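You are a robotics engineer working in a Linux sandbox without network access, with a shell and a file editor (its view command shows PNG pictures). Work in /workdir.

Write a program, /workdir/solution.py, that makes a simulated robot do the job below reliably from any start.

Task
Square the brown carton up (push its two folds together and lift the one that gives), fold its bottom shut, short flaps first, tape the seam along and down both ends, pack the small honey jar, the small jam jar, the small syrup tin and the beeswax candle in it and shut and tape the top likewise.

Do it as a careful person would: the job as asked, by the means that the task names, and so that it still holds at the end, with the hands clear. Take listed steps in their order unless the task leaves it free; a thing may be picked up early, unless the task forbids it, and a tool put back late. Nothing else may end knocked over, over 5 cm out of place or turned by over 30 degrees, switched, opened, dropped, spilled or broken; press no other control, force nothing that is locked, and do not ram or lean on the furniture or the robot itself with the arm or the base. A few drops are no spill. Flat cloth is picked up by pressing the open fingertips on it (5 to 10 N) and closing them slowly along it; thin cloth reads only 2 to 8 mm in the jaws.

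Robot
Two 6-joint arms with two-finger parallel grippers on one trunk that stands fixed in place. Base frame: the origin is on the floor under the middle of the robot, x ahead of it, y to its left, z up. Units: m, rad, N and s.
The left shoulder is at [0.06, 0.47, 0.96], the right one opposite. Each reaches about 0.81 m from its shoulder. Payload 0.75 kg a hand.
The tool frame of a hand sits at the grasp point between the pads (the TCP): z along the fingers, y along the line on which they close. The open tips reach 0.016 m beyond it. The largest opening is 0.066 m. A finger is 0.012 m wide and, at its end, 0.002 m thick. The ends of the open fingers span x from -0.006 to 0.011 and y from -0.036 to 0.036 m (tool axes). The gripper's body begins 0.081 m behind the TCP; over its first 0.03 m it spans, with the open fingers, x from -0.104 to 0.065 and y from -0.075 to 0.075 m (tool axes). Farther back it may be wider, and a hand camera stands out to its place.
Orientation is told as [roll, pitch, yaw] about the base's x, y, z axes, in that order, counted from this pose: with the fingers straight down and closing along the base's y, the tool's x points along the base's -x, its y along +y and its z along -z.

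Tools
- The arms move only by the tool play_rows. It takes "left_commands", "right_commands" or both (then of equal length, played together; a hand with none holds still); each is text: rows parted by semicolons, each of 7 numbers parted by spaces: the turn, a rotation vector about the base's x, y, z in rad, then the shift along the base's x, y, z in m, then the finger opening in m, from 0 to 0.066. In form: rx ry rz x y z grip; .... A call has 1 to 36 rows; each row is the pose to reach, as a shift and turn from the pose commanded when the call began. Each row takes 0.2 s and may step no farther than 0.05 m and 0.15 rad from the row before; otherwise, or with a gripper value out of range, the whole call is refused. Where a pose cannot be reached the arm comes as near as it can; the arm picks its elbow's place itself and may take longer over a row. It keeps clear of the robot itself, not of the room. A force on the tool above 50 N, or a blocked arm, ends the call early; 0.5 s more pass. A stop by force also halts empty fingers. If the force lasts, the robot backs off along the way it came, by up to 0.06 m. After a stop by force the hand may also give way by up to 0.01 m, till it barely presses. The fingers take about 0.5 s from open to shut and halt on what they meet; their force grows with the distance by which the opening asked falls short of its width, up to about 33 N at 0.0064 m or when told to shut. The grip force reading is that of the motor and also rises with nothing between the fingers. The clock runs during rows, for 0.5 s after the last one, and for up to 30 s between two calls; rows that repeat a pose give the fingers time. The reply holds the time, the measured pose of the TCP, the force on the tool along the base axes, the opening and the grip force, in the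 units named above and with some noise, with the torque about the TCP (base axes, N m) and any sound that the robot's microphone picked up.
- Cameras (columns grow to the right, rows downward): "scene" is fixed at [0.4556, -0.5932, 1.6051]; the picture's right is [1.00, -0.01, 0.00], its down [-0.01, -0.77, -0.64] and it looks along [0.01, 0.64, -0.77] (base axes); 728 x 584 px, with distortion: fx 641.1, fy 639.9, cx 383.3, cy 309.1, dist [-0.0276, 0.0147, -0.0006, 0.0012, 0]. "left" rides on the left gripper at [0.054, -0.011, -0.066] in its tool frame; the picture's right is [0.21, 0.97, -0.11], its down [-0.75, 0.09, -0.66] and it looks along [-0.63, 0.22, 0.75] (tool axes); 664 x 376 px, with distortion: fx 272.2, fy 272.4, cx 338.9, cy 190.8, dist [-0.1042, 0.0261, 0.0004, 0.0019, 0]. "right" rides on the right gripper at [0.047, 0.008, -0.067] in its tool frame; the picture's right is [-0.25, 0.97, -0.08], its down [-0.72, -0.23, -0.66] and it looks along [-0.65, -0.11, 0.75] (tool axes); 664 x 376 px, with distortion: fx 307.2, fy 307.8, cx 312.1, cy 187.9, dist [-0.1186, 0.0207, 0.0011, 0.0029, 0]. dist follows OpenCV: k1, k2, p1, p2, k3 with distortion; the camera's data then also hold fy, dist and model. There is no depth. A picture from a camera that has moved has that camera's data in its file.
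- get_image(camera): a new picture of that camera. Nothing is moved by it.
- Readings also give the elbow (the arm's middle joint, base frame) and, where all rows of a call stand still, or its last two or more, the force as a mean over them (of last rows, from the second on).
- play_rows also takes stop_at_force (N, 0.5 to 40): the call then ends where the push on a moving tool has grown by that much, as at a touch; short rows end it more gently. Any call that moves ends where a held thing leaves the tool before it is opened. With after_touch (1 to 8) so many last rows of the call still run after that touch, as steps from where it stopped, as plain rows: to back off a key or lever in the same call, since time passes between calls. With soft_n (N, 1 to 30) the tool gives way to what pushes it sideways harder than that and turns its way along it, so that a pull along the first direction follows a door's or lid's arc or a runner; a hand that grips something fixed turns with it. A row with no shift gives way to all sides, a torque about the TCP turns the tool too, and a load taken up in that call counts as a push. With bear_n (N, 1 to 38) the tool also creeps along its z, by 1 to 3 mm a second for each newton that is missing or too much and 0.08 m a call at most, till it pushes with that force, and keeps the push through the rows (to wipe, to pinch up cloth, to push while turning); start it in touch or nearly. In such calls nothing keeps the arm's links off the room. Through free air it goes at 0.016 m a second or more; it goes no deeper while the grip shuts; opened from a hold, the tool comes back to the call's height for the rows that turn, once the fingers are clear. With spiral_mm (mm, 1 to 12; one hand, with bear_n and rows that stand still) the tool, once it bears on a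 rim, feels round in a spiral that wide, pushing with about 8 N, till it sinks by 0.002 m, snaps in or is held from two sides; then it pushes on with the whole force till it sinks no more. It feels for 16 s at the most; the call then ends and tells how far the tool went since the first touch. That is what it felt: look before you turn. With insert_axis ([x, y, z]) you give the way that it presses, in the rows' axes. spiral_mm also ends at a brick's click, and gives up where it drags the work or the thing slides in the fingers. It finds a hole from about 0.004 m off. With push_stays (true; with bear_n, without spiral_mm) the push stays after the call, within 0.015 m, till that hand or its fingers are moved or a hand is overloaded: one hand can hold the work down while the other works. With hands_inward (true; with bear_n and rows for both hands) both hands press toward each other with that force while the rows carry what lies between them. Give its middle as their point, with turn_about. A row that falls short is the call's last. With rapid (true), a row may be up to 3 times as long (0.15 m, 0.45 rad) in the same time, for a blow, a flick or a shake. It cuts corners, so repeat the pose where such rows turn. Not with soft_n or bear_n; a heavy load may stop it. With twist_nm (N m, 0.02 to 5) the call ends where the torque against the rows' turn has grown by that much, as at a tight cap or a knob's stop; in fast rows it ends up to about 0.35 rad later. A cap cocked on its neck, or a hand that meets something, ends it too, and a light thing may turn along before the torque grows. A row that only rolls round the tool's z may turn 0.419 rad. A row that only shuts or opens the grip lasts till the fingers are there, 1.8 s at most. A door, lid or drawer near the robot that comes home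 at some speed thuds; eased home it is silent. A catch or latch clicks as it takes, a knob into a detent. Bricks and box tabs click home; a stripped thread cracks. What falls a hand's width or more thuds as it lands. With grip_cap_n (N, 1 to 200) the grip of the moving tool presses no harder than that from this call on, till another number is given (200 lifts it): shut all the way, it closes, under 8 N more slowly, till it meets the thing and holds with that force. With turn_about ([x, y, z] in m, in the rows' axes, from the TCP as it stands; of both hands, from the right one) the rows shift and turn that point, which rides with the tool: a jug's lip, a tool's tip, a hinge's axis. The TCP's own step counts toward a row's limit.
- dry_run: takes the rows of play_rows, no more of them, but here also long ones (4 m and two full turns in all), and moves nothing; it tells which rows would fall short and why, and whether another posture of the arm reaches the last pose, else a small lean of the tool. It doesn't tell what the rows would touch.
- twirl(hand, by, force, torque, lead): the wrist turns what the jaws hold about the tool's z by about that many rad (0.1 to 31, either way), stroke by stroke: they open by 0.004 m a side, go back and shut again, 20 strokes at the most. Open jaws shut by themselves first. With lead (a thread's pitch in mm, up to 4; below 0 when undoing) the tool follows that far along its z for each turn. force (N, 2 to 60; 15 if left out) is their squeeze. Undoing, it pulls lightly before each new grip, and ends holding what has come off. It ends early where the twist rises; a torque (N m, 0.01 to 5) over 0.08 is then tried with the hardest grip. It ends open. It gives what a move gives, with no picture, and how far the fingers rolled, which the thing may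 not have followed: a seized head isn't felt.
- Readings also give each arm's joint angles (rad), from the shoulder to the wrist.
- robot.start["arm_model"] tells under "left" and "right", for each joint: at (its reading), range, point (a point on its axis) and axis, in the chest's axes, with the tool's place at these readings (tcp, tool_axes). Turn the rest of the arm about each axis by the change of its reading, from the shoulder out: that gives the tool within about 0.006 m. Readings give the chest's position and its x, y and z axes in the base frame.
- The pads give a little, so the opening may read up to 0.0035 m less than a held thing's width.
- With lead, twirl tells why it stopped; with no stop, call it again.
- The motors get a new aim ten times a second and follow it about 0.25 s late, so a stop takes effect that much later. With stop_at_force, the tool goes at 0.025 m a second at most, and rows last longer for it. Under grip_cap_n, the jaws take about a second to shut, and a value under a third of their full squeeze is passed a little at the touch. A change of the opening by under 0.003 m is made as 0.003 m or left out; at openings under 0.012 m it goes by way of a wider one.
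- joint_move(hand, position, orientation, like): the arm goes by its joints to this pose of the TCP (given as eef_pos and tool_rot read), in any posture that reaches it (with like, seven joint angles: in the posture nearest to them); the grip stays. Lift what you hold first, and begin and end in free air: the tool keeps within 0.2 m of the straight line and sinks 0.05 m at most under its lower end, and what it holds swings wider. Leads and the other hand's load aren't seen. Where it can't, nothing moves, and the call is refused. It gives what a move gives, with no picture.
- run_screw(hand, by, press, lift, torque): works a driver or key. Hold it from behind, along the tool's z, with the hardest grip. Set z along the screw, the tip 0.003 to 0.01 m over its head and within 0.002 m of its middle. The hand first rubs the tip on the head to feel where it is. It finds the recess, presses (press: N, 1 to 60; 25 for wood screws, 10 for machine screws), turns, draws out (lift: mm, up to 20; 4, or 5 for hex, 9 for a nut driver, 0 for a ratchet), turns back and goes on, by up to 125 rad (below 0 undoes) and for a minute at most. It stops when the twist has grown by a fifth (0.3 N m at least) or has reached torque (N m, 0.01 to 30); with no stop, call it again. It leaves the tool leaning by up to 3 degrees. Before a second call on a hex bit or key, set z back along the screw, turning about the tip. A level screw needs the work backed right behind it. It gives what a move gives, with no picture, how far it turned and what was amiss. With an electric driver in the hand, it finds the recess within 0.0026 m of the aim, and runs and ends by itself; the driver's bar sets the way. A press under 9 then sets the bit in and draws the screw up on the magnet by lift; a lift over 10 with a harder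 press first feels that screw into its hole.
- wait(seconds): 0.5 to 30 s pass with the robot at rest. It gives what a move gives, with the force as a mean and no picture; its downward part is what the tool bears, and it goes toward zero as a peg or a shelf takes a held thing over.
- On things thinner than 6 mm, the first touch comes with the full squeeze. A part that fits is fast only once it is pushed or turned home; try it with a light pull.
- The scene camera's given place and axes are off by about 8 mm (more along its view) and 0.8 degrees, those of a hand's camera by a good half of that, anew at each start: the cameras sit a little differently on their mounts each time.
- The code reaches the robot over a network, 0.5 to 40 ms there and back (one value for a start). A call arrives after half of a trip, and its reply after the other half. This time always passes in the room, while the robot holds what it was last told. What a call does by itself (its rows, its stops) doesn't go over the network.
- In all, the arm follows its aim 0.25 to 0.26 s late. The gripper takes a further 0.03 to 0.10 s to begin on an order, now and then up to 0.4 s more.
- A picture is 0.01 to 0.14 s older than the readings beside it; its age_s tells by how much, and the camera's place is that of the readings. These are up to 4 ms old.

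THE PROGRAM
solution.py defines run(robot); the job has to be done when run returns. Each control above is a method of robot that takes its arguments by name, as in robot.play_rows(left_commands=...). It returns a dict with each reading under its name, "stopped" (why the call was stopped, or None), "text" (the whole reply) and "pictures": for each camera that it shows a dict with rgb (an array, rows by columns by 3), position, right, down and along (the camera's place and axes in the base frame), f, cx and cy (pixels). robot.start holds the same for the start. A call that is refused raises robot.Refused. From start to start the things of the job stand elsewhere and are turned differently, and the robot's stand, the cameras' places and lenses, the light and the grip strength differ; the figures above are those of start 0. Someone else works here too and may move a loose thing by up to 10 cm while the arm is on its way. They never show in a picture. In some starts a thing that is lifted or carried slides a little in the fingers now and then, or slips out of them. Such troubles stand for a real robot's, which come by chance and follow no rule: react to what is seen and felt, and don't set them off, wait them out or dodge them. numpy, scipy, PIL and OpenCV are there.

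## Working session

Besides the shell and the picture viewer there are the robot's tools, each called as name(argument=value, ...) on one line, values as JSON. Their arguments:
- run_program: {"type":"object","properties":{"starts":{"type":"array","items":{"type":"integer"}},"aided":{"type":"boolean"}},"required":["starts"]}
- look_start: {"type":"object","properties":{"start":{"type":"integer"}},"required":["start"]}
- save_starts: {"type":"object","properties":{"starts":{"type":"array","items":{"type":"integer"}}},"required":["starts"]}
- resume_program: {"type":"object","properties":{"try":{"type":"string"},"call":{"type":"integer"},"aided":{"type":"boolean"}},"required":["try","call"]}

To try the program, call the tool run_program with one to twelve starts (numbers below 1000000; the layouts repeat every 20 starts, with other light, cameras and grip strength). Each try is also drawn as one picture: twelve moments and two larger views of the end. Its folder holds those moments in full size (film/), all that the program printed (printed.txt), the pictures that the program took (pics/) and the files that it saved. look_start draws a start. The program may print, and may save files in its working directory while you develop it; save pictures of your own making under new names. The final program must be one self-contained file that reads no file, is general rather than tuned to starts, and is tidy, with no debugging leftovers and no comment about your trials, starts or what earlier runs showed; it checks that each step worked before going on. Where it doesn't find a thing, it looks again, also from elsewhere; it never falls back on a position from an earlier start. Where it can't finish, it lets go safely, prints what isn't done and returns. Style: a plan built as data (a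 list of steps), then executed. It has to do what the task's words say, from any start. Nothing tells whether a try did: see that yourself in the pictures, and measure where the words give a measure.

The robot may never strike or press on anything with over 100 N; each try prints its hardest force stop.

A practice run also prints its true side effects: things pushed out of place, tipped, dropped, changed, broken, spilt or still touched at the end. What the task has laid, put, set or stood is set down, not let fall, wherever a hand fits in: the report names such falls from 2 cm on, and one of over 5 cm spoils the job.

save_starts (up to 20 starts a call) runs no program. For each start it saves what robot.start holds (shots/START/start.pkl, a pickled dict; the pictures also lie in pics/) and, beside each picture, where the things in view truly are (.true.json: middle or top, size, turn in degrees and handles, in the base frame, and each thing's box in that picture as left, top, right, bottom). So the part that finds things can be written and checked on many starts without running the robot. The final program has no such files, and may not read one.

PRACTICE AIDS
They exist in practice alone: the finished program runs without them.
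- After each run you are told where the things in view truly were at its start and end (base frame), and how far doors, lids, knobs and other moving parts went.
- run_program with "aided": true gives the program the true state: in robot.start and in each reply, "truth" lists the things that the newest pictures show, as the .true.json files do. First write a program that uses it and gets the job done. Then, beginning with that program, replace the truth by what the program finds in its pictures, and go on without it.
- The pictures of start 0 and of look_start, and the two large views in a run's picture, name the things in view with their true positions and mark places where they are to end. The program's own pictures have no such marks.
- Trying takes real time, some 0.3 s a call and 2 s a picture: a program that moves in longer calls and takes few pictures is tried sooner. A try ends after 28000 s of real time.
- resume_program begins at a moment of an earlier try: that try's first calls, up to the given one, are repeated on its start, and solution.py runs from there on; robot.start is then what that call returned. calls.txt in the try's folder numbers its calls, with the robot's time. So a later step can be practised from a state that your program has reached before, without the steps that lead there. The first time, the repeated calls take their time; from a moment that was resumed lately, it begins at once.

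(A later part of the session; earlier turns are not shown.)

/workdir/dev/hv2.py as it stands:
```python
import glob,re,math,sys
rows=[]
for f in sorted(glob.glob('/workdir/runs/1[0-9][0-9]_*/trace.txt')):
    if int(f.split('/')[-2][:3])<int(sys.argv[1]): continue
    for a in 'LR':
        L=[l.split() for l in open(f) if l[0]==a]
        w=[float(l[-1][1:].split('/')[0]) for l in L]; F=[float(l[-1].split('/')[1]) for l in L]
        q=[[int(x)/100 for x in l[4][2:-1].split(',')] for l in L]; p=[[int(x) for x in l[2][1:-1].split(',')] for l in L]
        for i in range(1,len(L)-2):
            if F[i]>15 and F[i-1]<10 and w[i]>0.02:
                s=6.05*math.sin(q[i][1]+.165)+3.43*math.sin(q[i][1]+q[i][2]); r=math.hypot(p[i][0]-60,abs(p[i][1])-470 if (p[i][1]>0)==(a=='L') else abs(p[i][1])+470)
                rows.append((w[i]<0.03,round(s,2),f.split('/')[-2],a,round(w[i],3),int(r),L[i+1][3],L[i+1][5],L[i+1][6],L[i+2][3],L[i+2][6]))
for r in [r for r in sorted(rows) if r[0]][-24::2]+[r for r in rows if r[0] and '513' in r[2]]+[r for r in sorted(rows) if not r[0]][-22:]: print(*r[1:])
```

run_program(starts=[615,702,709,701,705,711,714,719,717,710], aided=true)

```text
start 615: the program ran to its end; ended at 1017 s after 491 calls; force stops 0; side effects: none; picture: runs/107_start615/film.png
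truly, at the start (base frame, m): brown carton middle [0.446, -0.018, 0.733], turned -98.0 degrees; small honey jar middle [0.365, -0.369, 0.765], turned -106.0 degrees; brown carton inside top [0.402, -0.012, 0.82], turned -98.0 degrees; small jam jar middle [0.65, 0.203, 0.762], turned -90.0 degrees; small syrup tin middle [0.668, -0.295, 0.767], turned -20.0 degrees; beeswax candle middle [0.512, 0.196, 0.761], turned -111.0 degrees; brown carton back wall middle [0.421, -0.186, 0.743], turned to 178.0 degrees (shut 90.0, open 0.0); brown carton back bottom flap middle [0.328, -0.173, 0.743], turned to 0.0 degrees (shut 90.0, open 0.0); brown carton back top flap middle [0.514, -0.2, 0.743], turned to 0.0 degrees (shut 90.0, open 0.0); brown carton front bottom flap middle [0.353, -0.005, 0.733], turned to 0.0 degrees (shut 90.0, open 0.0); brown carton front top flap middle [0.539, -0.032, 0.733], turned to 0.0 degrees (shut 90.0, open 0.0); brown carton left wall middle [0.451, 0.016, 0.74], turned to 2.0 degrees (shut 90.0, open 0.0); brown carton left bottom flap middle [0.362, 0.03, 0.74], turned to 0.0 degrees (shut 90.0, open 0.0); brown carton left top flap middle [0.54, 0.003, 0.74], turned to 0.0 degrees (shut 90.0, open 0.0); red tape gun middle [0.594, -0.528, 0.76], turned -40.0 degrees
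truly, at the end (base frame, m): brown carton middle [0.464, -0.008, 0.784], turned -45.0 degrees; brown carton back wall middle [0.345, -0.135, 0.784], turned to 92.3 degrees (shut 90.0, open 0.0); brown carton back top flap middle [0.376, -0.104, 0.834], turned to 90.2 degrees (shut 90.0, open 0.0); red tape gun middle [0.575, -0.516, 0.76], turned -39.0 degrees; brown carton right wall middle [0.49, -0.158, 0.784], turned to 87.7 degrees (shut 90.0, open 0.0)
truly, parts that move: brown carton back wall turns from 90 (shut) to 0 (open) degrees: 178 at the start, 84.2 to 178 on the way, 92.3 at the end; brown carton back bottom flap turns from 90 (shut) to 0 (open) degrees: 0 at the start, -1.3 to 90.3 on the way, 90 at the end; brown carton back top flap turns from 90 (shut) to 0 (open) degrees: 0 at the start, -11.9 to 90.3 on the way, 90.2 at the end; brown carton front bottom flap turns from 90 (shut) to 0 (open) degrees: 0 at the start, -1.1 to 90.3 on the way, 90 at the end; brown carton front top flap turns from 90 (shut) to 0 (open) degrees: 0 at the start, -9.4 to 90.3 on the way, 90.3 at the end; brown carton left wall turns from 90 (shut) to 0 (open) degrees: 2 at the start, 2 to 95.8 on the way, 87.7 at the end; brown carton left bottom flap turns from 90 (shut) to 0 (open) degrees: 0 at the start, 0 to 133.6 on the way, 89.7 at the end; brown carton left top flap turns from 90 (shut) to 0 (open) degrees: 0 at the start, -0.1 to 148.7 on the way, 90 at the end
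reached clear

start 702: the program ran to its end; ended at 1552 s after 670 calls; force stops 0; side effects: none; picture: runs/107_start702/film.png
truly, at the start (base frame, m): brown carton middle [0.409, 0.028, 0.732], turned -103.0 degrees; small honey jar middle [0.533, 0.169, 0.765], turned -66.0 degrees; brown carton inside top [0.365, 0.039, 0.819], turned -103.0 degrees; small jam jar middle [0.449, -0.395, 0.762], turned 15.0 degrees; small syrup tin middle [0.36, 0.229, 0.766], turned 24.0 degrees; beeswax candle middle [0.287, -0.338, 0.759], turned -17.0 degrees; brown carton back wall middle [0.37, -0.137, 0.742], turned to 178.0 degrees (shut 90.0, open 0.0); brown carton back top flap middle [0.461, -0.158, 0.742], turned to 0.0 degrees (shut 90.0, open 0.0); brown carton right top flap middle [0.449, -0.192, 0.735], turned to -0.0 degrees (shut 90.0, open 0.0); brown carton back bottom flap middle [0.279, -0.116, 0.742], turned to 0.0 degrees (shut 90.0, open 0.0); brown carton left bottom flap middle [0.329, 0.083, 0.739], turned to 0.0 degrees (shut 90.0, open 0.0); brown carton left wall middle [0.417, 0.063, 0.739], turned to 2.0 degrees (shut 90.0, open 0.0); brown carton front top flap middle [0.5, 0.007, 0.732], turned to 0.0 degrees (shut 90.0, open 0.0); brown carton front bottom flap middle [0.317, 0.05, 0.732], turned to 0.0 degrees (shut 90.0, open 0.0); brown carton left top flap middle [0.504, 0.042, 0.739], turned to 0.0 degrees (shut 90.0, open 0.0); carton leaflet middle [0.69, -0.249, 0.863], turned -95.0 degrees
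truly, at the end (base frame, m): brown carton middle [0.429, -0.027, 0.783], turned -55.0 degrees; red tape gun middle [0.35, -0.503, 0.76], turned -52.0 degrees; brown carton right top flap middle [0.403, -0.145, 0.83], turned to 90.0 degrees (shut 90.0, open 0.0); brown carton right wall middle [0.429, -0.18, 0.783], turned to 87.7 degrees (shut 90.0, open 0.0); brown carton back top flap middle [0.326, -0.107, 0.834], turned to 90.2 degrees (shut 90.0, open 0.0); brown carton back wall middle [0.29, -0.131, 0.783], turned to 92.3 degrees (shut 90.0, open 0.0)
truly, parts that move: brown carton back wall turns from 90 (shut) to 0 (open) degrees: 178 at the start, 83.5 to 178 on the way, 92.3 at the end; brown carton back top flap turns from 90 (shut) to 0 (open) degrees: 0 at the start, -12.8 to 90.3 on the way, 90.2 at the end; brown carton right top flap turns from 90 (shut) to 0 (open) degrees: -0 at the start, -0 to 98.5 on the way, 90 at the end; brown carton back bottom flap turns from 90 (shut) to 0 (open) degrees: 0 at the start, -1.5 to 90.3 on the way, 90 at the end; brown carton left bottom flap turns from 90 (shut) to 0 (open) degrees: 0 at the start, 0 to 140.5 on the way, 89.7 at the end; brown carton left wall turns from 90 (shut) to 0 (open) degrees: 2 at the start, 2 to 96.5 on the way, 87.7 at the end; brown carton front top flap turns from 90 (shut) to 0 (open) degrees: 0 at the start, -13.4 to 90.3 on the way, 90.3 at the end; brown carton front bottom flap turns from 90 (shut) to 0 (open) degrees: 0 at the start, 0 to 90.3 on the way, 90 at the end
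Could not tape the top: the move was stopped in row 11 (right hand): the arm was blocked (hand on the robot's body); the commanded pose is now the measured one
Could not tape the top: the move was stopped in row 12 (right hand): the arm was blocked; the commanded pose is now the measured one
Could not tape the top: the move was stopped in row 11 (right hand): the arm was blocked; the commanded pose is now the measured one
Could not tape the top: the move was stopped in row 12 (right hand): the arm was blocked (hand on the robot's body); the commanded pose is now the measured one
Could not tape the top: the move was stopped in row 11 (right hand): the arm was blocked (hand on the robot's body); the commanded pose is now the measured one
NOT DONE tape:top

start 709: the program ran to its end; ended at 960 s after 457 calls; force stops 0; side effects: none; picture: runs/107_start709/film.png
truly, at the start (base frame, m): brown carton middle [0.429, 0.01, 0.743], turned -112.0 degrees; small honey jar middle [0.387, 0.233, 0.775], turned -74.0 degrees; brown carton inside top [0.387, 0.027, 0.829], turned -112.0 degrees; small jam jar middle [0.466, 0.24, 0.772], turned -72.0 degrees; small syrup tin middle [0.367, -0.34, 0.776], turned -41.0 degrees; beeswax candle middle [0.488, -0.382, 0.771], turned 66.0 degrees; brown carton left bottom flap middle [0.359, 0.077, 0.749], turned to 0.0 degrees (shut 90.0, open 0.0); brown carton front bottom flap middle [0.342, 0.046, 0.743], turned to 0.0 degrees (shut 90.0, open 0.0); brown carton left wall middle [0.442, 0.042, 0.749], turned to 2.0 degrees (shut 90.0, open 0.0); brown carton left top flap middle [0.525, 0.008, 0.749], turned to 0.0 degrees (shut 90.0, open 0.0); brown carton back bottom flap middle [0.277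, -0.111, 0.752], turned to 0.0 degrees (shut 90.0, open 0.0); brown carton front top flap middle [0.515, -0.026, 0.743], turned to 0.0 degrees (shut 90.0, open 0.0); brown carton back wall middle [0.364, -0.147, 0.752], turned to 178.0 degrees (shut 90.0, open 0.0); brown carton back top flap middle [0.451, -0.183, 0.752], turned to 0.0 degrees (shut 90.0, open 0.0)
truly, at the end (base frame, m): brown carton middle [0.417, -0.019, 0.793], turned -53.0 degrees; red tape gun middle [0.473, -0.529, 0.77], turned -55.0 degrees; brown carton right top flap middle [0.397, -0.136, 0.84], turned to 90.0 degrees (shut 90.0, open 0.0); brown carton back top flap middle [0.316, -0.102, 0.844], turned to 90.2 degrees (shut 90.0, open 0.0); brown carton right wall middle [0.424, -0.17, 0.793], turned to 88.5 degrees (shut 90.0, open 0.0); brown carton back wall middle [0.282, -0.128, 0.793], turned to 91.5 degrees (shut 90.0, open 0.0)
truly, parts that move: brown carton left bottom flap turns from 90 (shut) to 0 (open) degrees: 0 at the start, 0 to 137.2 on the way, 89.7 at the end; brown carton front bottom flap turns from 90 (shut) to 0 (open) degrees: 0 at the start, -1 to 90.3 on the way, 90 at the end; brown carton left wall turns from 90 (shut) to 0 (open) degrees: 2 at the start, 2 to 95.7 on the way, 88.5 at the end; brown carton left top flap turns from 90 (shut) to 0 (open) degrees: 0 at the start, 0 to 149.1 on the way, 90 at the end; brown carton back bottom flap turns from 90 (shut) to 0 (open) degrees: 0 at the start, -1 to 90.3 on the way, 90 at the end; brown carton front top flap turns from 90 (shut) to 0 (open) degrees: 0 at the start, -10.7 to 90.3 on the way, 90.3 at the end; brown carton back wall turns from 90 (shut) to 0 (open) degrees: 178 at the start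, 84.3 to 178 on the way, 91.5 at the end; brown carton back top flap turns from 90 (shut) to 0 (open) degrees: 0 at the start, -11.6 to 90.3 on the way, 90.2 at the end
reached clear

start 701: the program ran to its end; ended at 986 s after 460 calls; force stops 0; side effects: none; picture: runs/107_start701/film.png
truly, at the start (base frame, m): small honey jar middle [0.301, -0.303, 0.765], turned -161.0 degrees; brown carton inside top [0.443, 0.015, 0.819], turned -91.0 degrees; small jam jar middle [0.469, 0.222, 0.762], turned 89.0 degrees; small syrup tin middle [0.363, 0.241, 0.766], turned 18.0 degrees; beeswax candle middle [0.487, -0.315, 0.76], turned 67.0 degrees; brown carton left bottom flap middle [0.398, 0.051, 0.74], turned to 0.0 degrees (shut 90.0, open 0.0); brown carton front bottom flap middle [0.394, 0.016, 0.733], turned to 0.0 degrees (shut 90.0, open 0.0); brown carton left wall middle [0.488, 0.05, 0.74], turned to 2.0 degrees (shut 90.0, open 0.0); brown carton back bottom flap middle [0.391, -0.154, 0.742], turned to 0.0 degrees (shut 90.0, open 0.0); brown carton right bottom flap middle [0.395, -0.189, 0.736], turned to -0.0 degrees (shut 90.0, open 0.0); brown carton left top flap middle [0.578, 0.049, 0.74], turned to 0.0 degrees (shut 90.0, open 0.0); brown carton back wall middle [0.485, -0.155, 0.742], turned to 178.0 degrees (shut 90.0, open 0.0); brown carton right wall middle [0.485, -0.191, 0.736], turned to 2.0 degrees (shut 90.0, open 0.0); brown carton front top flap middle [0.581, 0.013, 0.733], turned to 0.0 degrees (shut 90.0, open 0.0)
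truly, at the end (base frame, m): brown carton middle [0.46, -0.008, 0.783], turned -44.0 degrees; red tape gun middle [0.502, -0.489, 0.76], turned -28.0 degrees; brown carton back wall middle [0.342, -0.135, 0.783], turned to 91.6 degrees (shut 90.0, open 0.0); brown carton back top flap middle [0.372, -0.104, 0.834], turned to 90.2 degrees (shut 90.0, open 0.0); brown carton right wall middle [0.488, -0.157, 0.783], turned to 88.4 degrees (shut 90.0, open 0.0)
truly, parts that move: brown carton left bottom flap turns from 90 (shut) to 0 (open) degrees: 0 at the start, -0.3 to 137.2 on the way, 89.7 at the end; brown carton front bottom flap turns from 90 (shut) to 0 (open) degrees: 0 at the start, 0 to 90.3 on the way, 90 at the end; brown carton left wall turns from 90 (shut) to 0 (open) degrees: 2 at the start, 2 to 94.9 on the way, 88.4 at the end; brown carton back bottom flap turns from 90 (shut) to 0 (open) degrees: 0 at the start, -0.8 to 90.3 on the way, 90 at the end; brown carton right bottom flap turns from 90 (shut) to 0 (open) degrees: -0 at the start, -0 to 101.5 on the way, 89.7 at the end; brown carton left top flap turns from 90 (shut) to 0 (open) degrees: 0 at the start, 0 to 149.1 on the way, 90 at the end; brown carton back wall turns from 90 (shut) to 0 (open) degrees: 178 at the start, 85.1 to 178 on the way, 91.6 at the end; brown carton right wall turns from 90 (shut) to 0 (open) degrees: 2 at the start, 2 to 94.9 on the way, 88.4 at the end
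reached clear

start 705: the program ran to its end; ended at 991 s after 476 calls; force stops 0; side effects: none; picture: runs/107_start705/film.png
truly, at the start (base frame, m): brown carton middle [0.454, -0.031, 0.742], turned -104.0 degrees; small honey jar middle [0.495, -0.432, 0.774], turned 9.0 degrees; brown carton inside top [0.411, -0.02, 0.829], turned -104.0 degrees; small jam jar middle [0.394, 0.175, 0.771], turned 138.0 degrees; small syrup tin middle [0.572, 0.195, 0.776], turned -62.0 degrees; beeswax candle middle [0.269, -0.387, 0.77], turned 114.0 degrees; brown carton left bottom flap middle [0.375, 0.025, 0.749], turned to 0.0 degrees (shut 90.0, open 0.0); brown carton front bottom flap middle [0.363, -0.008, 0.742], turned to 0.0 degrees (shut 90.0, open 0.0); brown carton left wall middle [0.463, 0.003, 0.749], turned to 2.0 degrees (shut 90.0, open 0.0); brown carton left top flap middle [0.55, -0.019, 0.749], turned to 0.0 degrees (shut 90.0, open 0.0); brown carton front top flap middle [0.545, -0.054, 0.742], turned to 0.0 degrees (shut 90.0, open 0.0); brown carton back bottom flap middle [0.321, -0.173, 0.752], turned to 0.0 degrees (shut 90.0, open 0.0); brown carton right bottom flap middle [0.317, -0.208, 0.745], turned to -0.0 degrees (shut 90.0, open 0.0); brown carton back wall middle [0.412, -0.196, 0.752], turned to 178.0 degrees (shut 90.0, open 0.0); brown carton back top flap middle [0.503, -0.219, 0.752], turned to 0.0 degrees (shut 90.0, open 0.0)
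truly, at the end (base frame, m): brown carton middle [0.457, -0.01, 0.792], turned -48.0 degrees; red tape gun middle [0.397, -0.546, 0.769], turned -36.0 degrees; brown carton back top flap middle [0.359, -0.097, 0.843], turned to 90.2 degrees (shut 90.0, open 0.0); brown carton back wall middle [0.327, -0.125, 0.792], turned to 90.1 degrees (shut 90.0, open 0.0); brown carton right top flap middle [0.444, -0.127, 0.839], turned to 90.0 degrees (shut 90.0, open 0.0); brown carton right wall middle [0.473, -0.159, 0.792], turned to 89.9 degrees (shut 90.0, open 0.0)
truly, parts that move: brown carton left bottom flap turns from 90 (shut) to 0 (open) degrees: 0 at the start, 0 to 148.6 on the way, 89.7 at the end; brown carton front bottom flap turns from 90 (shut) to 0 (open) degrees: 0 at the start, -1.5 to 90.3 on the way, 90 at the end; brown carton left wall turns from 90 (shut) to 0 (open) degrees: 2 at the start, 2 to 99 on the way, 89.9 at the end; brown carton left top flap turns from 90 (shut) to 0 (open) degrees: 0 at the start, 0 to 149.7 on the way, 90 at the end; brown carton front top flap turns from 90 (shut) to 0 (open) degrees: 0 at the start, -12.6 to 90.3 on the way, 90.3 at the end; brown carton back bottom flap turns from 90 (shut) to 0 (open) degrees: 0 at the start, -2.1 to 90.3 on the way, 90 at the end; brown carton right bottom flap turns from 90 (shut) to 0 (open) degrees: -0 at the start, -0 to 101.3 on the way, 89.7 at the end; brown carton back wall turns from 90 (shut) to 0 (open) degrees: 178 at the start, 81 to 178 on the way, 90.1 at the end
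Could not square the carton up: the move was stopped in row 1 (left hand): the held thing left the tool; the commanded pose is now the measured one
reached clear

start 711: the program ran to its end; ended at 986 s after 460 calls; force stops 0; side effects: none; picture: runs/107_start711/film.png
truly, at the start (base frame, m): brown carton middle [0.381, -0.037, 0.746], turned -85.0 degrees; small honey jar middle [0.366, -0.355, 0.779], turned -151.0 degrees; brown carton inside top [0.337, -0.04, 0.833], turned -85.0 degrees; small jam jar middle [0.637, -0.384, 0.776], turned 58.0 degrees; small syrup tin middle [0.475, 0.291, 0.78], turned 8.0 degrees; beeswax candle middle [0.436, 0.157, 0.773], turned 2.0 degrees; brown carton left wall middle [0.378, -0.002, 0.753], turned to 2.0 degrees (shut 90.0, open 0.0); brown carton left bottom flap middle [0.289, -0.009, 0.753], turned to 0.0 degrees (shut 90.0, open 0.0); brown carton left top flap middle [0.468, 0.005, 0.753], turned to 0.0 degrees (shut 90.0, open 0.0); brown carton front bottom flap middle [0.288, -0.044, 0.746], turned to 0.0 degrees (shut 90.0, open 0.0); brown carton front top flap middle [0.475, -0.029, 0.746], turned to 0.0 degrees (shut 90.0, open 0.0); brown carton back bottom flap middle [0.301, -0.214, 0.756], turned to 0.0 degrees (shut 90.0, open 0.0); brown carton back wall middle [0.395, -0.206, 0.756], turned to 178.0 degrees (shut 90.0, open 0.0); brown carton back top flap middle [0.488, -0.199, 0.756], turned to 0.0 degrees (shut 90.0, open 0.0)
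truly, at the end (base frame, m): brown carton middle [0.412, -0.02, 0.797], turned -52.0 degrees; red tape gun middle [0.384, -0.544, 0.774], turned -20.0 degrees; brown carton right top flap middle [0.391, -0.136, 0.844], turned to 90.0 degrees (shut 90.0, open 0.0); brown carton right wall middle [0.418, -0.17, 0.797], turned to 89.5 degrees (shut 90.0, open 0.0); brown carton back top flap middle [0.309, -0.1, 0.847], turned to 90.2 degrees (shut 90.0, open 0.0); brown carton back wall middle [0.275, -0.127, 0.797], turned to 90.5 degrees (shut 90.0, open 0.0)
truly, parts that move: brown carton left wall turns from 90 (shut) to 0 (open) degrees: 2 at the start, 2 to 99.4 on the way, 89.5 at the end; brown carton left bottom flap turns from 90 (shut) to 0 (open) degrees: 0 at the start, 0 to 148.7 on the way, 89.7 at the end; brown carton left top flap turns from 90 (shut) to 0 (open) degrees: 0 at the start, 0 to 149.4 on the way, 90 at the end; brown carton front bottom flap turns from 90 (shut) to 0 (open) degrees: 0 at the start, -1.5 to 90.3 on the way, 90 at the end; brown carton front top flap turns from 90 (shut) to 0 (open) degrees: 0 at the start, -12.1 to 90.3 on the way, 90.3 at the end; brown carton back bottom flap turns from 90 (shut) to 0 (open) degrees: 0 at the start, -1.3 to 90.3 on the way, 90 at the end; brown carton back wall turns from 90 (shut) to 0 (open) degrees: 178 at the start, 80.6 to 178 on the way, 90.5 at the end; brown carton back top flap turns from 90 (shut) to 0 (open) degrees: 0 at the start, -11.4 to 90.3 on the way, 90.2 at the end
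reached clear

start 714: the program ran to its end; ended at 930 s after 433 calls; force stops 0; side effects: none; picture: runs/107_start714/film.png
truly, at the start (base frame, m): brown carton middle [0.427, 0.095, 0.736], turned -103.0 degrees; small honey jar middle [0.278, 0.257, 0.768], turned 31.0 degrees; brown carton inside top [0.383, 0.105, 0.823], turned -103.0 degrees; small jam jar middle [0.535, -0.313, 0.765], turned -167.0 degrees; small syrup tin middle [0.387, 0.31, 0.77], turned -9.0 degrees; beeswax candle middle [0.296, -0.29, 0.763], turned 106.0 degrees; brown carton left bottom flap middle [0.347, 0.15, 0.743], turned to 0.0 degrees (shut 90.0, open 0.0); brown carton left wall middle [0.435, 0.129, 0.743], turned to 2.0 degrees (shut 90.0, open 0.0); brown carton front bottom flap middle [0.335, 0.117, 0.736], turned to 0.0 degrees (shut 90.0, open 0.0); brown carton back bottom flap middle [0.297, -0.049, 0.746], turned to 0.0 degrees (shut 90.0, open 0.0); brown carton right bottom flap middle [0.292, -0.084, 0.739], turned to -0.0 degrees (shut 90.0, open 0.0); brown carton back wall middle [0.388, -0.07, 0.746], turned to 178.0 degrees (shut 90.0, open 0.0); brown carton left top flap middle [0.522, 0.109, 0.743], turned to 0.0 degrees (shut 90.0, open 0.0); brown carton front top flap middle [0.518, 0.074, 0.736], turned to 0.0 degrees (shut 90.0, open 0.0); brown carton back top flap middle [0.479, -0.092, 0.746], turned to 0.0 degrees (shut 90.0, open 0.0)
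truly, at the end (base frame, m): brown carton middle [0.476, -0.006, 0.786], turned -46.0 degrees; red tape gun middle [0.43, -0.453, 0.763], turned -11.0 degrees; brown carton back wall middle [0.353, -0.13, 0.786], turned to 91.1 degrees (shut 90.0, open 0.0); brown carton back top flap middle [0.384, -0.1, 0.837], turned to 90.2 degrees (shut 90.0, open 0.0); brown carton right wall middle [0.499, -0.155, 0.786], turned to 88.9 degrees (shut 90.0, open 0.0)
truly, parts that move: brown carton left bottom flap turns from 90 (shut) to 0 (open) degrees: 0 at the start, 0 to 148.8 on the way, 89.7 at the end; brown carton left wall turns from 90 (shut) to 0 (open) degrees: 2 at the start, 2 to 96 on the way, 88.9 at the end; brown carton front bottom flap turns from 90 (shut) to 0 (open) degrees: 0 at the start, 0 to 90.3 on the way, 90 at the end; brown carton back bottom flap turns from 90 (shut) to 0 (open) degrees: 0 at the start, -1.6 to 90.3 on the way, 90 at the end; brown carton right bottom flap turns from 90 (shut) to 0 (open) degrees: -0 at the start, -0 to 97.9 on the way, 89.7 at the end; brown carton back wall turns from 90 (shut) to 0 (open) degrees: 178 at the start, 84 to 178 on the way, 91.1 at the end; brown carton left top flap turns from 90 (shut) to 0 (open) degrees: 0 at the start, 0 to 148.8 on the way, 90 at the end; brown carton front top flap turns from 90 (shut) to 0 (open) degrees: 0 at the start, -13 to 90.3 on the way, 90.3 at the end
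reached clear

start 719: the program ran to its end; ended at 996 s after 469 calls; force stops 0; side effects: none; picture: runs/107_start719/film.png
truly, at the start (base frame, m): brown carton middle [0.483, 0.007, 0.74], turned -115.0 degrees; small honey jar middle [0.467, 0.236, 0.772], turned -171.0 degrees; brown carton inside top [0.442, 0.026, 0.827], turned -115.0 degrees; small jam jar middle [0.536, 0.163, 0.769], turned -10.0 degrees; small syrup tin middle [0.555, -0.388, 0.774], turned 31.0 degrees; beeswax candle middle [0.41, -0.324, 0.768], turned -176.0 degrees; brown carton back bottom flap middle [0.326, -0.107, 0.75], turned to 0.0 degrees (shut 90.0, open 0.0); brown carton back wall middle [0.41, -0.147, 0.75], turned to 178.0 degrees (shut 90.0, open 0.0); brown carton back top flap middle [0.495, -0.187, 0.75], turned to 0.0 degrees (shut 90.0, open 0.0); brown carton left bottom flap middle [0.416, 0.077, 0.747], turned to 0.0 degrees (shut 90.0, open 0.0); brown carton front bottom flap middle [0.398, 0.047, 0.74], turned to 0.0 degrees (shut 90.0, open 0.0); brown carton left wall middle [0.498, 0.039, 0.747], turned to 2.0 degrees (shut 90.0, open 0.0); brown carton front top flap middle [0.568, -0.033, 0.74], turned to 0.0 degrees (shut 90.0, open 0.0); brown carton left top flap middle [0.579, 0.0, 0.747], turned to 0.0 degrees (shut 90.0, open 0.0)
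truly, at the end (base frame, m): brown carton middle [0.438, -0.013, 0.791], turned -50.0 degrees; red tape gun middle [0.443, -0.517, 0.767], turned 39.0 degrees; brown carton right top flap middle [0.423, -0.13, 0.837], turned to 90.0 degrees (shut 90.0, open 0.0); brown carton back top flap middle [0.34, -0.099, 0.841], turned to 90.2 degrees (shut 90.0, open 0.0); brown carton back wall middle [0.307, -0.127, 0.791], turned to 91.0 degrees (shut 90.0, open 0.0); brown carton right wall middle [0.451, -0.163, 0.791], turned to 89.0 degrees (shut 90.0, open 0.0)
truly, parts that move: brown carton back bottom flap turns from 90 (shut) to 0 (open) degrees: 0 at the start, -1.2 to 90.3 on the way, 90 at the end; brown carton back wall turns from 90 (shut) to 0 (open) degrees: 178 at the start, 86.4 to 178 on the way, 91 at the end; brown carton back top flap turns from 90 (shut) to 0 (open) degrees: 0 at the start, -11.4 to 90.3 on the way, 90.2 at the end; brown carton left bottom flap turns from 90 (shut) to 0 (open) degrees: 0 at the start, 0 to 143.6 on the way, 89.7 at the end; brown carton front bottom flap turns from 90 (shut) to 0 (open) degrees: 0 at the start, 0 to 90.3 on the way, 90 at the end; brown carton left wall turns from 90 (shut) to 0 (open) degrees: 2 at the start, 2 to 93.6 on the way, 89 at the end; brown carton front top flap turns from 90 (shut) to 0 (open) degrees: 0 at the start, -12.2 to 90.3 on the way, 90.3 at the end; brown carton left top flap turns from 90 (shut) to 0 (open) degrees: 0 at the start, 0 to 149.4 on the way, 90 at the end
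reached clear

start 717: the program ran to its end; ended at 1136 s after 528 calls; force stops 0; side effects: none; picture: runs/107_start717/film.png
truly, at the start (base frame, m): brown carton middle [0.462, -0.03, 0.736], turned -112.0 degrees; small honey jar middle [0.543, 0.199, 0.768], turned -14.0 degrees; brown carton inside top [0.42, -0.013, 0.823], turned -112.0 degrees; small jam jar middle [0.362, -0.368, 0.765], turned 153.0 degrees; small syrup tin middle [0.6, -0.336, 0.77], turned 118.0 degrees; beeswax candle middle [0.634, 0.213, 0.762], turned -167.0 degrees; brown carton left bottom flap middle [0.392, 0.036, 0.743], turned to 0.0 degrees (shut 90.0, open 0.0); brown carton front bottom flap middle [0.375, 0.005, 0.736], turned to 0.0 degrees (shut 90.0, open 0.0); brown carton left wall middle [0.475, 0.002, 0.743], turned to 2.0 degrees (shut 90.0, open 0.0); brown carton back wall middle [0.398, -0.188, 0.746], turned to 178.0 degrees (shut 90.0, open 0.0); brown carton back top flap middle [0.485, -0.223, 0.746], turned to 0.0 degrees (shut 90.0, open 0.0); brown carton back bottom flap middle [0.311, -0.152, 0.746], turned to 0.0 degrees (shut 90.0, open 0.0); brown carton right bottom flap middle [0.301, -0.186, 0.739], turned to -0.0 degrees (shut 90.0, open 0.0); brown carton left top flap middle [0.558, -0.032, 0.743], turned to 0.0 degrees (shut 90.0, open 0.0); brown carton front top flap middle [0.549, -0.066, 0.736], turned to 0.0 degrees (shut 90.0, open 0.0); carton leaflet middle [0.777, -0.219, 0.867], turned -93.0 degrees
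truly, at the end (base frame, m): brown carton middle [0.457, -0.011, 0.786], turned -48.0 degrees; red tape gun middle [0.521, -0.535, 0.763], turned -49.0 degrees; brown carton back wall middle [0.332, -0.132, 0.786], turned to 91.8 degrees (shut 90.0, open 0.0); brown carton back top flap middle [0.364, -0.103, 0.837], turned to 90.2 degrees (shut 90.0, open 0.0); brown carton right wall middle [0.477, -0.161, 0.786], turned to 88.2 degrees (shut 90.0, open 0.0)
truly, parts that move: brown carton left bottom flap turns from 90 (shut) to 0 (open) degrees: 0 at the start, 0 to 138.5 on the way, 89.7 at the end; brown carton front bottom flap turns from 90 (shut) to 0 (open) degrees: 0 at the start, -0.9 to 90.3 on the way, 90 at the end; brown carton left wall turns from 90 (shut) to 0 (open) degrees: 2 at the start, 2 to 98.3 on the way, 88.2 at the end; brown carton back wall turns from 90 (shut) to 0 (open) degrees: 178 at the start, 81.7 to 178 on the way, 91.8 at the end; brown carton back top flap turns from 90 (shut) to 0 (open) degrees: 0 at the start, -10.3 to 90.3 on the way, 90.2 at the end; brown carton back bottom flap turns from 90 (shut) to 0 (open) degrees: 0 at the start, -1.6 to 90.3 on the way, 90 at the end; brown carton right bottom flap turns from 90 (shut) to 0 (open) degrees: -0 at the start, -0 to 101.1 on the way, 89.7 at the end; brown carton left top flap turns from 90 (shut) to 0 (open) degrees: 0 at the start, 0 to 148.6 on the way, 90 at the end
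Could not pack the candle: the move was stopped in row 6 (left hand): the held thing left the tool; the commanded pose is now the measured one
Could not tape the top: the move was stopped in row 9 (right hand): the held thing left the tool; the commanded pose is now the measured one
reached clear

start 710: the program ran to its end; ended at 991 s after 445 calls; force stops 0; side effects: none; picture: runs/107_start710/film.png
truly, at the start (base frame, m): brown carton middle [0.432, 0.001, 0.741], turned -101.0 degrees; small honey jar middle [0.551, -0.329, 0.773], turned -87.0 degrees; brown carton inside top [0.389, 0.01, 0.827], turned -101.0 degrees; small jam jar middle [0.328, 0.307, 0.77], turned -108.0 degrees; small syrup tin middle [0.553, 0.254, 0.774], turned 112.0 degrees; beeswax candle middle [0.384, -0.319, 0.768], turned -48.0 degrees; brown carton back bottom flap middle [0.307, -0.147, 0.75], turned to 0.0 degrees (shut 90.0, open 0.0); brown carton back wall middle [0.399, -0.165, 0.75], turned to 178.0 degrees (shut 90.0, open 0.0); brown carton left bottom flap middle [0.351, 0.053, 0.747], turned to 0.0 degrees (shut 90.0, open 0.0); brown carton back top flap middle [0.491, -0.184, 0.75], turned to 0.0 degrees (shut 90.0, open 0.0); brown carton front bottom flap middle [0.34, 0.02, 0.741], turned to 0.0 degrees (shut 90.0, open 0.0); brown carton left wall middle [0.439, 0.036, 0.747], turned to 2.0 degrees (shut 90.0, open 0.0); brown carton front top flap middle [0.524, -0.017, 0.741], turned to 0.0 degrees (shut 90.0, open 0.0); brown carton left top flap middle [0.527, 0.018, 0.747], turned to 0.0 degrees (shut 90.0, open 0.0)
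truly, at the end (base frame, m): brown carton middle [0.447, -0.015, 0.791], turned -47.0 degrees; red tape gun middle [0.408, -0.481, 0.768], turned -15.0 degrees; brown carton back top flap middle [0.354, -0.106, 0.842], turned to 90.2 degrees (shut 90.0, open 0.0); brown carton back wall middle [0.322, -0.136, 0.791], turned to 91.4 degrees (shut 90.0, open 0.0); brown carton right wall middle [0.467, -0.165, 0.791], turned to 88.6 degrees (shut 90.0, open 0.0)
truly, parts that move: brown carton back bottom flap turns from 90 (shut) to 0 (open) degrees: 0 at the start, -1.3 to 90.3 on the way, 90 at the end; brown carton back wall turns from 90 (shut) to 0 (open) degrees: 178 at the start, 84.4 to 178 on the way, 91.4 at the end; brown carton left bottom flap turns from 90 (shut) to 0 (open) degrees: 0 at the start, 0 to 136.1 on the way, 89.7 at the end; brown carton back top flap turns from 90 (shut) to 0 (open) degrees: 0 at the start, -11.1 to 90.3 on the way, 90.2 at the end; brown carton front bottom flap turns from 90 (shut) to 0 (open) degrees: 0 at the start, -0.8 to 90.3 on the way, 90 at the end; brown carton left wall turns from 90 (shut) to 0 (open) degrees: 2 at the start, 2 to 95.6 on the way, 88.6 at the end; brown carton front top flap turns from 90 (shut) to 0 (open) degrees: 0 at the start, -11.6 to 90.3 on the way, 90.3 at the end; brown carton left top flap turns from 90 (shut) to 0 (open) degrees: 0 at the start, 0 to 148.6 on the way, 90 at the end
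reached clear
```

```bash
cd /workdir; f=runs/107_start702; grep -v easiest $f/notes.txt | sed -n '/MARK fold_long:top/,$p' | grep -B7 -m1 TROUBLE | cut -c1-130; n=$(grep -m1 "^TEXT.*blocked" $f/notes.txt | cut -d' ' -f2); grep -E "^R ($((n-2))|$((n-1))|$n|$((n+1))) " $f/trace.txt; f=runs/107_start717;  grep -v easiest $f/notes.txt | sed -n '/MARK fold_long:top/,$p' | grep -B4 -A5 -m1 TROUBLE | cut -c1-130; n=$(grep "^TEXT.*left the tool" $f/notes.txt | tail -1| cut -d' ' -f2); grep -E "^R ($((n-2))|$((n-1))|$n|$((n+1))) " $f/trace.txt
```

```text
TEXT 404 heard: rip
roll (6,134,-14) F(-5,-5,-1) true(6,136,-14) slip(-1,2,0)(0,0) carton(-1,-2,2) g-8
TEXT 405 heard: rip
roll (6,133,-25) F(-6,-5,1) true(5,137,-27) slip(-1,1,0)(-1,-1) carton(-1,-2,2) g-9
TEXT 406 heard: rip
roll (4,134,-51) F(6,18,-10) true(5,136,-51) slip(-1,2,0)(0,0) carton(-1,-2,2) g-11
TEXT 407 stopped in row 11 (right hand): the arm was blocked (hand on the robot's body); the commanded pose is now the measured on
TROUBLE tape the top [1943, 1925, 1860, 233, 271, 2222, 1178] the move was stopped in row 11 (right hand): the arm was blocked (ha
R 405 (216,176,918) (-9,5,8) q(163,97,118,126,-118,-220) (1,0,-1,-2,0,4) F(-2,-8,1) w0.0238/28
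R 406 (220,169,910) (-10,5,2) q(162,96,123,124,-118,-210) (1,0,-1,-2,0,3) F(-5,18,-10) w0.0244/29
R 407 (237,134,1097) (-23,32,-201) q(158,51,139,134,-104,-165) (4,43,-9,-13,-10,-1) F(0,-9,0) w0.0217/28
R 408 (214,166,896) (0,0,0) q(162,95,130,121,-115,-166) (0,0,0,0,0,0) F(1,-11,2) w0.0217/28
roll (8,169,70) F(0,-1,-10) true(2,169,69) slip(0,1,3)(0,0) carton(1,0,1) g-0
MARK laid call 456 t=954.1
hoisted 0.0000 (639,-636,938) F(-9,2,-5) true(-220,-575,98) slip(-2,-1,-1)(0,-1) carton(405,-67,839) g0
TEXT 460 heard: thud | stopped in row 9 (right hand): the held thing left the tool; the commanded pose is now the measured one
TROUBLE tape the top [1945, 1813, 1398, 233, 271, 2222, 1178] the move was stopped in row 9 (right hand): the held thing left the 
again 3 True ta1.00/0(-1,0,1)
fit 0.64
track moved3 (0,-1,0) yaw0 sh1/2 fl(90,90,90,90)/(90,90,90,90)
MARK aslant call 476 t=993.8
again 2 True ta0.97/0(-2,-1,2)
R 458 (590,-477,1101) (2,-2,2) q(0,-5,185,0,30,-50) (0,0,-1,-1,0,1) F(10,0,-4) w0.0216/33
R 459 (475,-528,918) (1,-1,-1) q(-12,26,166,-7,129,-291) (0,0,0,-1,0,0) F(-9,2,-5) w0.0216/33
R 460 (504,-532,766) (-7,0,51) q(-12,60,168,-7,93,-291) (0,-13,2,0,9,0) F(-2,0,-1) w0.0000/24
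R 461 (497,-533,817) (0,0,0) q(-12,47,170,-7,103,-291) (0,0,0,0,0,0) F(-2,0,0) w0.0000/24
```

```bash
cd /workdir; for f in runs/106_start513 runs/107_start709 runs/107_start702; do echo $f; for n in $(grep "^TEXT.*snap" $f/notes.txt | cut -d' ' -f2 | head -2); do grep -E "^R ($((n-1))|$n) " $f/trace.txt; done; done; grep -E "^R (409|410|411|412) " runs/107_start702/trace.txt; cd dev; python3 hv2.py 107 | grep -E "702|709"; ls ../runs/107_start702/film; grep -E "^(406|407) " ../runs/107_start702/calls.txt
```

```text
runs/106_start513
R 187 (235,156,982) (-9,4,6) q(154,69,149,108,-98,-195) (1,0,-1,-2,0,2) F(-3,5,0) w0.0216/33
R 188 (264,119,1169) (2,2,-3) q(147,32,144,136,-75,-179) (0,1,-1,-1,0,1) F(0,2,-10) w0.0216/33
R 453 (226,153,910) (-10,5,5) q(157,84,148,104,-107,-176) (2,0,-1,-1,-1,2) F(-4,6,-1) w0.0216/33
R 454 (250,120,1090) (0,3,-4) q(150,40,158,117,-86,-151) (0,1,0,-1,0,1) F(-1,0,-12) w0.0216/33
runs/107_start709
R 208 (225,159,993) (-13,5,5) q(157,69,144,119,-100,-209) (2,0,0,-2,0,4) F(-4,6,0) w0.0216/33
R 209 (254,121,1181) (1,2,-1) q(149,33,139,147,-79,-194) (0,1,0,-2,-1,1) F(-2,0,-10) w0.0216/33
R 439 (205,164,912) (-12,5,6) q(163,91,132,125,-114,-202) (2,0,0,-2,0,3) F(-3,4,0) w0.0216/33
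R 440 (228,126,1096) (1,1,-1) q(157,46,147,136,-98,-171) (0,1,-1,-1,-1,0) F(0,0,-10) w0.0216/33
runs/107_start702
R 185 (233,156,984) (-11,5,6) q(156,70,148,109,-102,-218) (1,0,0,-2,0,5) F(-4,7,0) w0.0255/28
R 186 (256,122,1181) (1,3,-3) q(149,32,141,138,-78,-181) (0,1,0,-2,0,1) F(-1,1,-11) w0.0241/28
R 413 (214,167,946) (0,0,-18) q(162,84,131,125,-112,-176) (0,3,-1,1,0,2) F(0,16,-12) w0.0217/29
R 414 (612,-474,1206) (2,-1,-14) q(0,-5,185,0,-30,-50) (0,1,2,-2,-1,4) F(13,1,-4) w0.0217/28
R 409 (214,166,896) (0,0,0) q(162,95,130,121,-115,-166) (0,0,0,0,0,0) F(0,-10,2) w0.0217/28
R 410 (214,166,896) (0,0,0) q(162,95,130,121,-115,-166) (0,0,0,0,0,0) F(0,-12,2) w0.0217/28
R 411 (214,166,896) (0,0,0) q(162,95,130,121,-115,-166) (0,0,0,0,0,0) F(0,-10,1) w0.0217/28
R 412 (214,167,896) (0,0,0) q(162,95,130,121,-115,-166) (0,0,0,0,0,0) F(1,-12,2) w0.0217/28
3.69 107_start702 R 0.022 247 (-4,0,-5) (0,1,1,0,-1,-1) F(0,1,-13) (2,-2,-1) F(2,0,-11)
3.81 107_start702 R 0.022 254 (0,-1,-2) (0,1,0,0,0,0) F(-1,-1,-11) (1,-2,0) F(2,-1,-12)
3.95 107_start702 R 0.022 265 (0,-1,-4) (0,2,0,0,-1,0) F(-1,1,-11) (1,-2,-1) F(1,0,-12)
5.7 107_start709 R 0.022 377 (2,0,-5) (0,2,-1,0,-1,0) F(-1,1,-10) (3,-1,-2) F(0,-1,-9)
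5.75 107_start709 R 0.022 381 (0,0,-2) (0,1,0,0,0,0) F(-1,0,-11) (1,-2,-1) F(0,0,-10)
7.3 107_start709 L 0.051 553 (-2,0,-7) (0,1,0,-1,0,0) F(-1,0,-9) (-2,1,-7) F(-3,0,-10)
7.4 107_start702 L 0.05 561 (-3,2,-13) (0,2,0,0,0,1) F(-1,-1,-12) (-2,2,-7) F(-16,6,-4)
7.75 107_start702 L 0.051 607 (-4,1,-14) (0,2,0,0,0,0) F(12,-3,-12) (-4,2,-15) F(13,-3,-11)
00_0s.png
01_21s.png
02_102s.png
03_151s.png
04_249s.png
05_357s.png
06_556s.png
07_763s.png
08_945s.png
09_1106s.png
10_1367s.png
11_1552s.png
406 892.2 s play_rows
407 895.0 s play_rows
```

```bash
cd /workdir/dev; ls; wc -l p*.py; cat p8_plan.py
```

```text
all.sh
base.py
c1.py
c2.py
c3.py
cam.py
cn
cp1.py
cp2.py
dj.py
ds.pkl
ds.py
dv.py
e.py
e1.py
ed.py
fm.py
gun.py
hv.py
hv2.py
js
lat.py
lat2.py
lat3.py
lay.pkl
lay.py
lay20.py
legs.py
lm.py
m2
m3
m4
mj.py
mj_extra.py
mk
mkd
mkf
mkx
mock.py
mont.py
mp
mv.py
nt
old
p0_core.py
p1_sight.py
p2_flat.py
p3_things.py
p4_carton.py
p5_robot.py
p6_work.py
p7_job.py
p8_plan.py
plot.py
q.py
rp.py
sl.py
st1.py
st2.py
sv.py
t.py
t1.py
t2.py
t3.py
t4.py
t5.py
tk.py
tp
v.py
va.py
w.py
wl
x.py
x1.py
   304 p0_core.py
    73 p1_sight.py
   150 p2_flat.py
   317 p3_things.py
   188 p4_carton.py
    87 p5_robot.py
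   333 p6_work.py
   656 p7_job.py
    51 p8_plan.py
    14 plot.py
  2173 total


# ---------------------------------------------------------------- the plan

Step = collections.namedtuple("Step", "name act check", defaults=(None,))
TRIES = 5
# Ranges of a flap's angle.
UP, OUT, HALF_DOWN, DOWN_IN = (-45, 30), (-45, 3), (32, 100), (68, 140)


def make_plan(job):
    def shutting(face):
        return [Step(f"fold the {face}'s first short flap", job.fold_first, partial(job.expect, 6, UP, DOWN_IN, UP)),
                Step(f"fold the {face}'s other flaps", job.fold_long, partial(job.expect, 6, HALF_DOWN, DOWN_IN, HALF_DOWN, DOWN_IN)),
                Step(f"tape the {face}", job.tape, job.check_tape)]

    return [Step("find the carton, the things and the tape gun", job.survey),
            Step("square the carton up", job.square_up, partial(job.expect, 60)),
            Step("stand the carton bottom up", job.stand_up, partial(job.expect, 50)),
            *shutting("bottom"),
            Step("turn the carton over", job.turn_over, partial(job.expect, 8, UP, UP, UP, UP)),
            Step("bend the top's long flaps out", job.flare, partial(job.expect, 8, OUT, UP, OUT, UP)),
            *(Step(f"pack the {item.name}", partial(job.pack, item), partial(job.check_packed, item)) for item in job.items),
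            *shutting("top"),
            Step("take the hands clear", job.clear_hands)]


def succeeds(job, name, *actions):
    """Runs the actions till one of them fails, and tells what went wrong."""
    try:
        for action in filter(None, actions):
            action()
    except (Trouble, job.robot.Refused, ValueError) as trouble:
        print(f"Could not {name}: {trouble}"); note("TROUBLE", name, [f.lineno for f in traceback.extract_tb(trouble.__traceback__)][1:-1], str(trouble)[:90])
        return False
    return True


def carry_out(job, step):
    for job.attempt in range(TRIES):
        if succeeds(job, step.name, step.act, step.check):
            return True
        if not any(succeeds(job, "take the hands clear", job.clear_hands) for _ in range(3)):
            break
    return False


def run(robot):
    job = Job(robot)
    undone = list(itertools.dropwhile(partial(carry_out, job), make_plan(job)))
    print("Not done: " + "; ".join(step.name for step in undone) if undone else "The job is done.")
```

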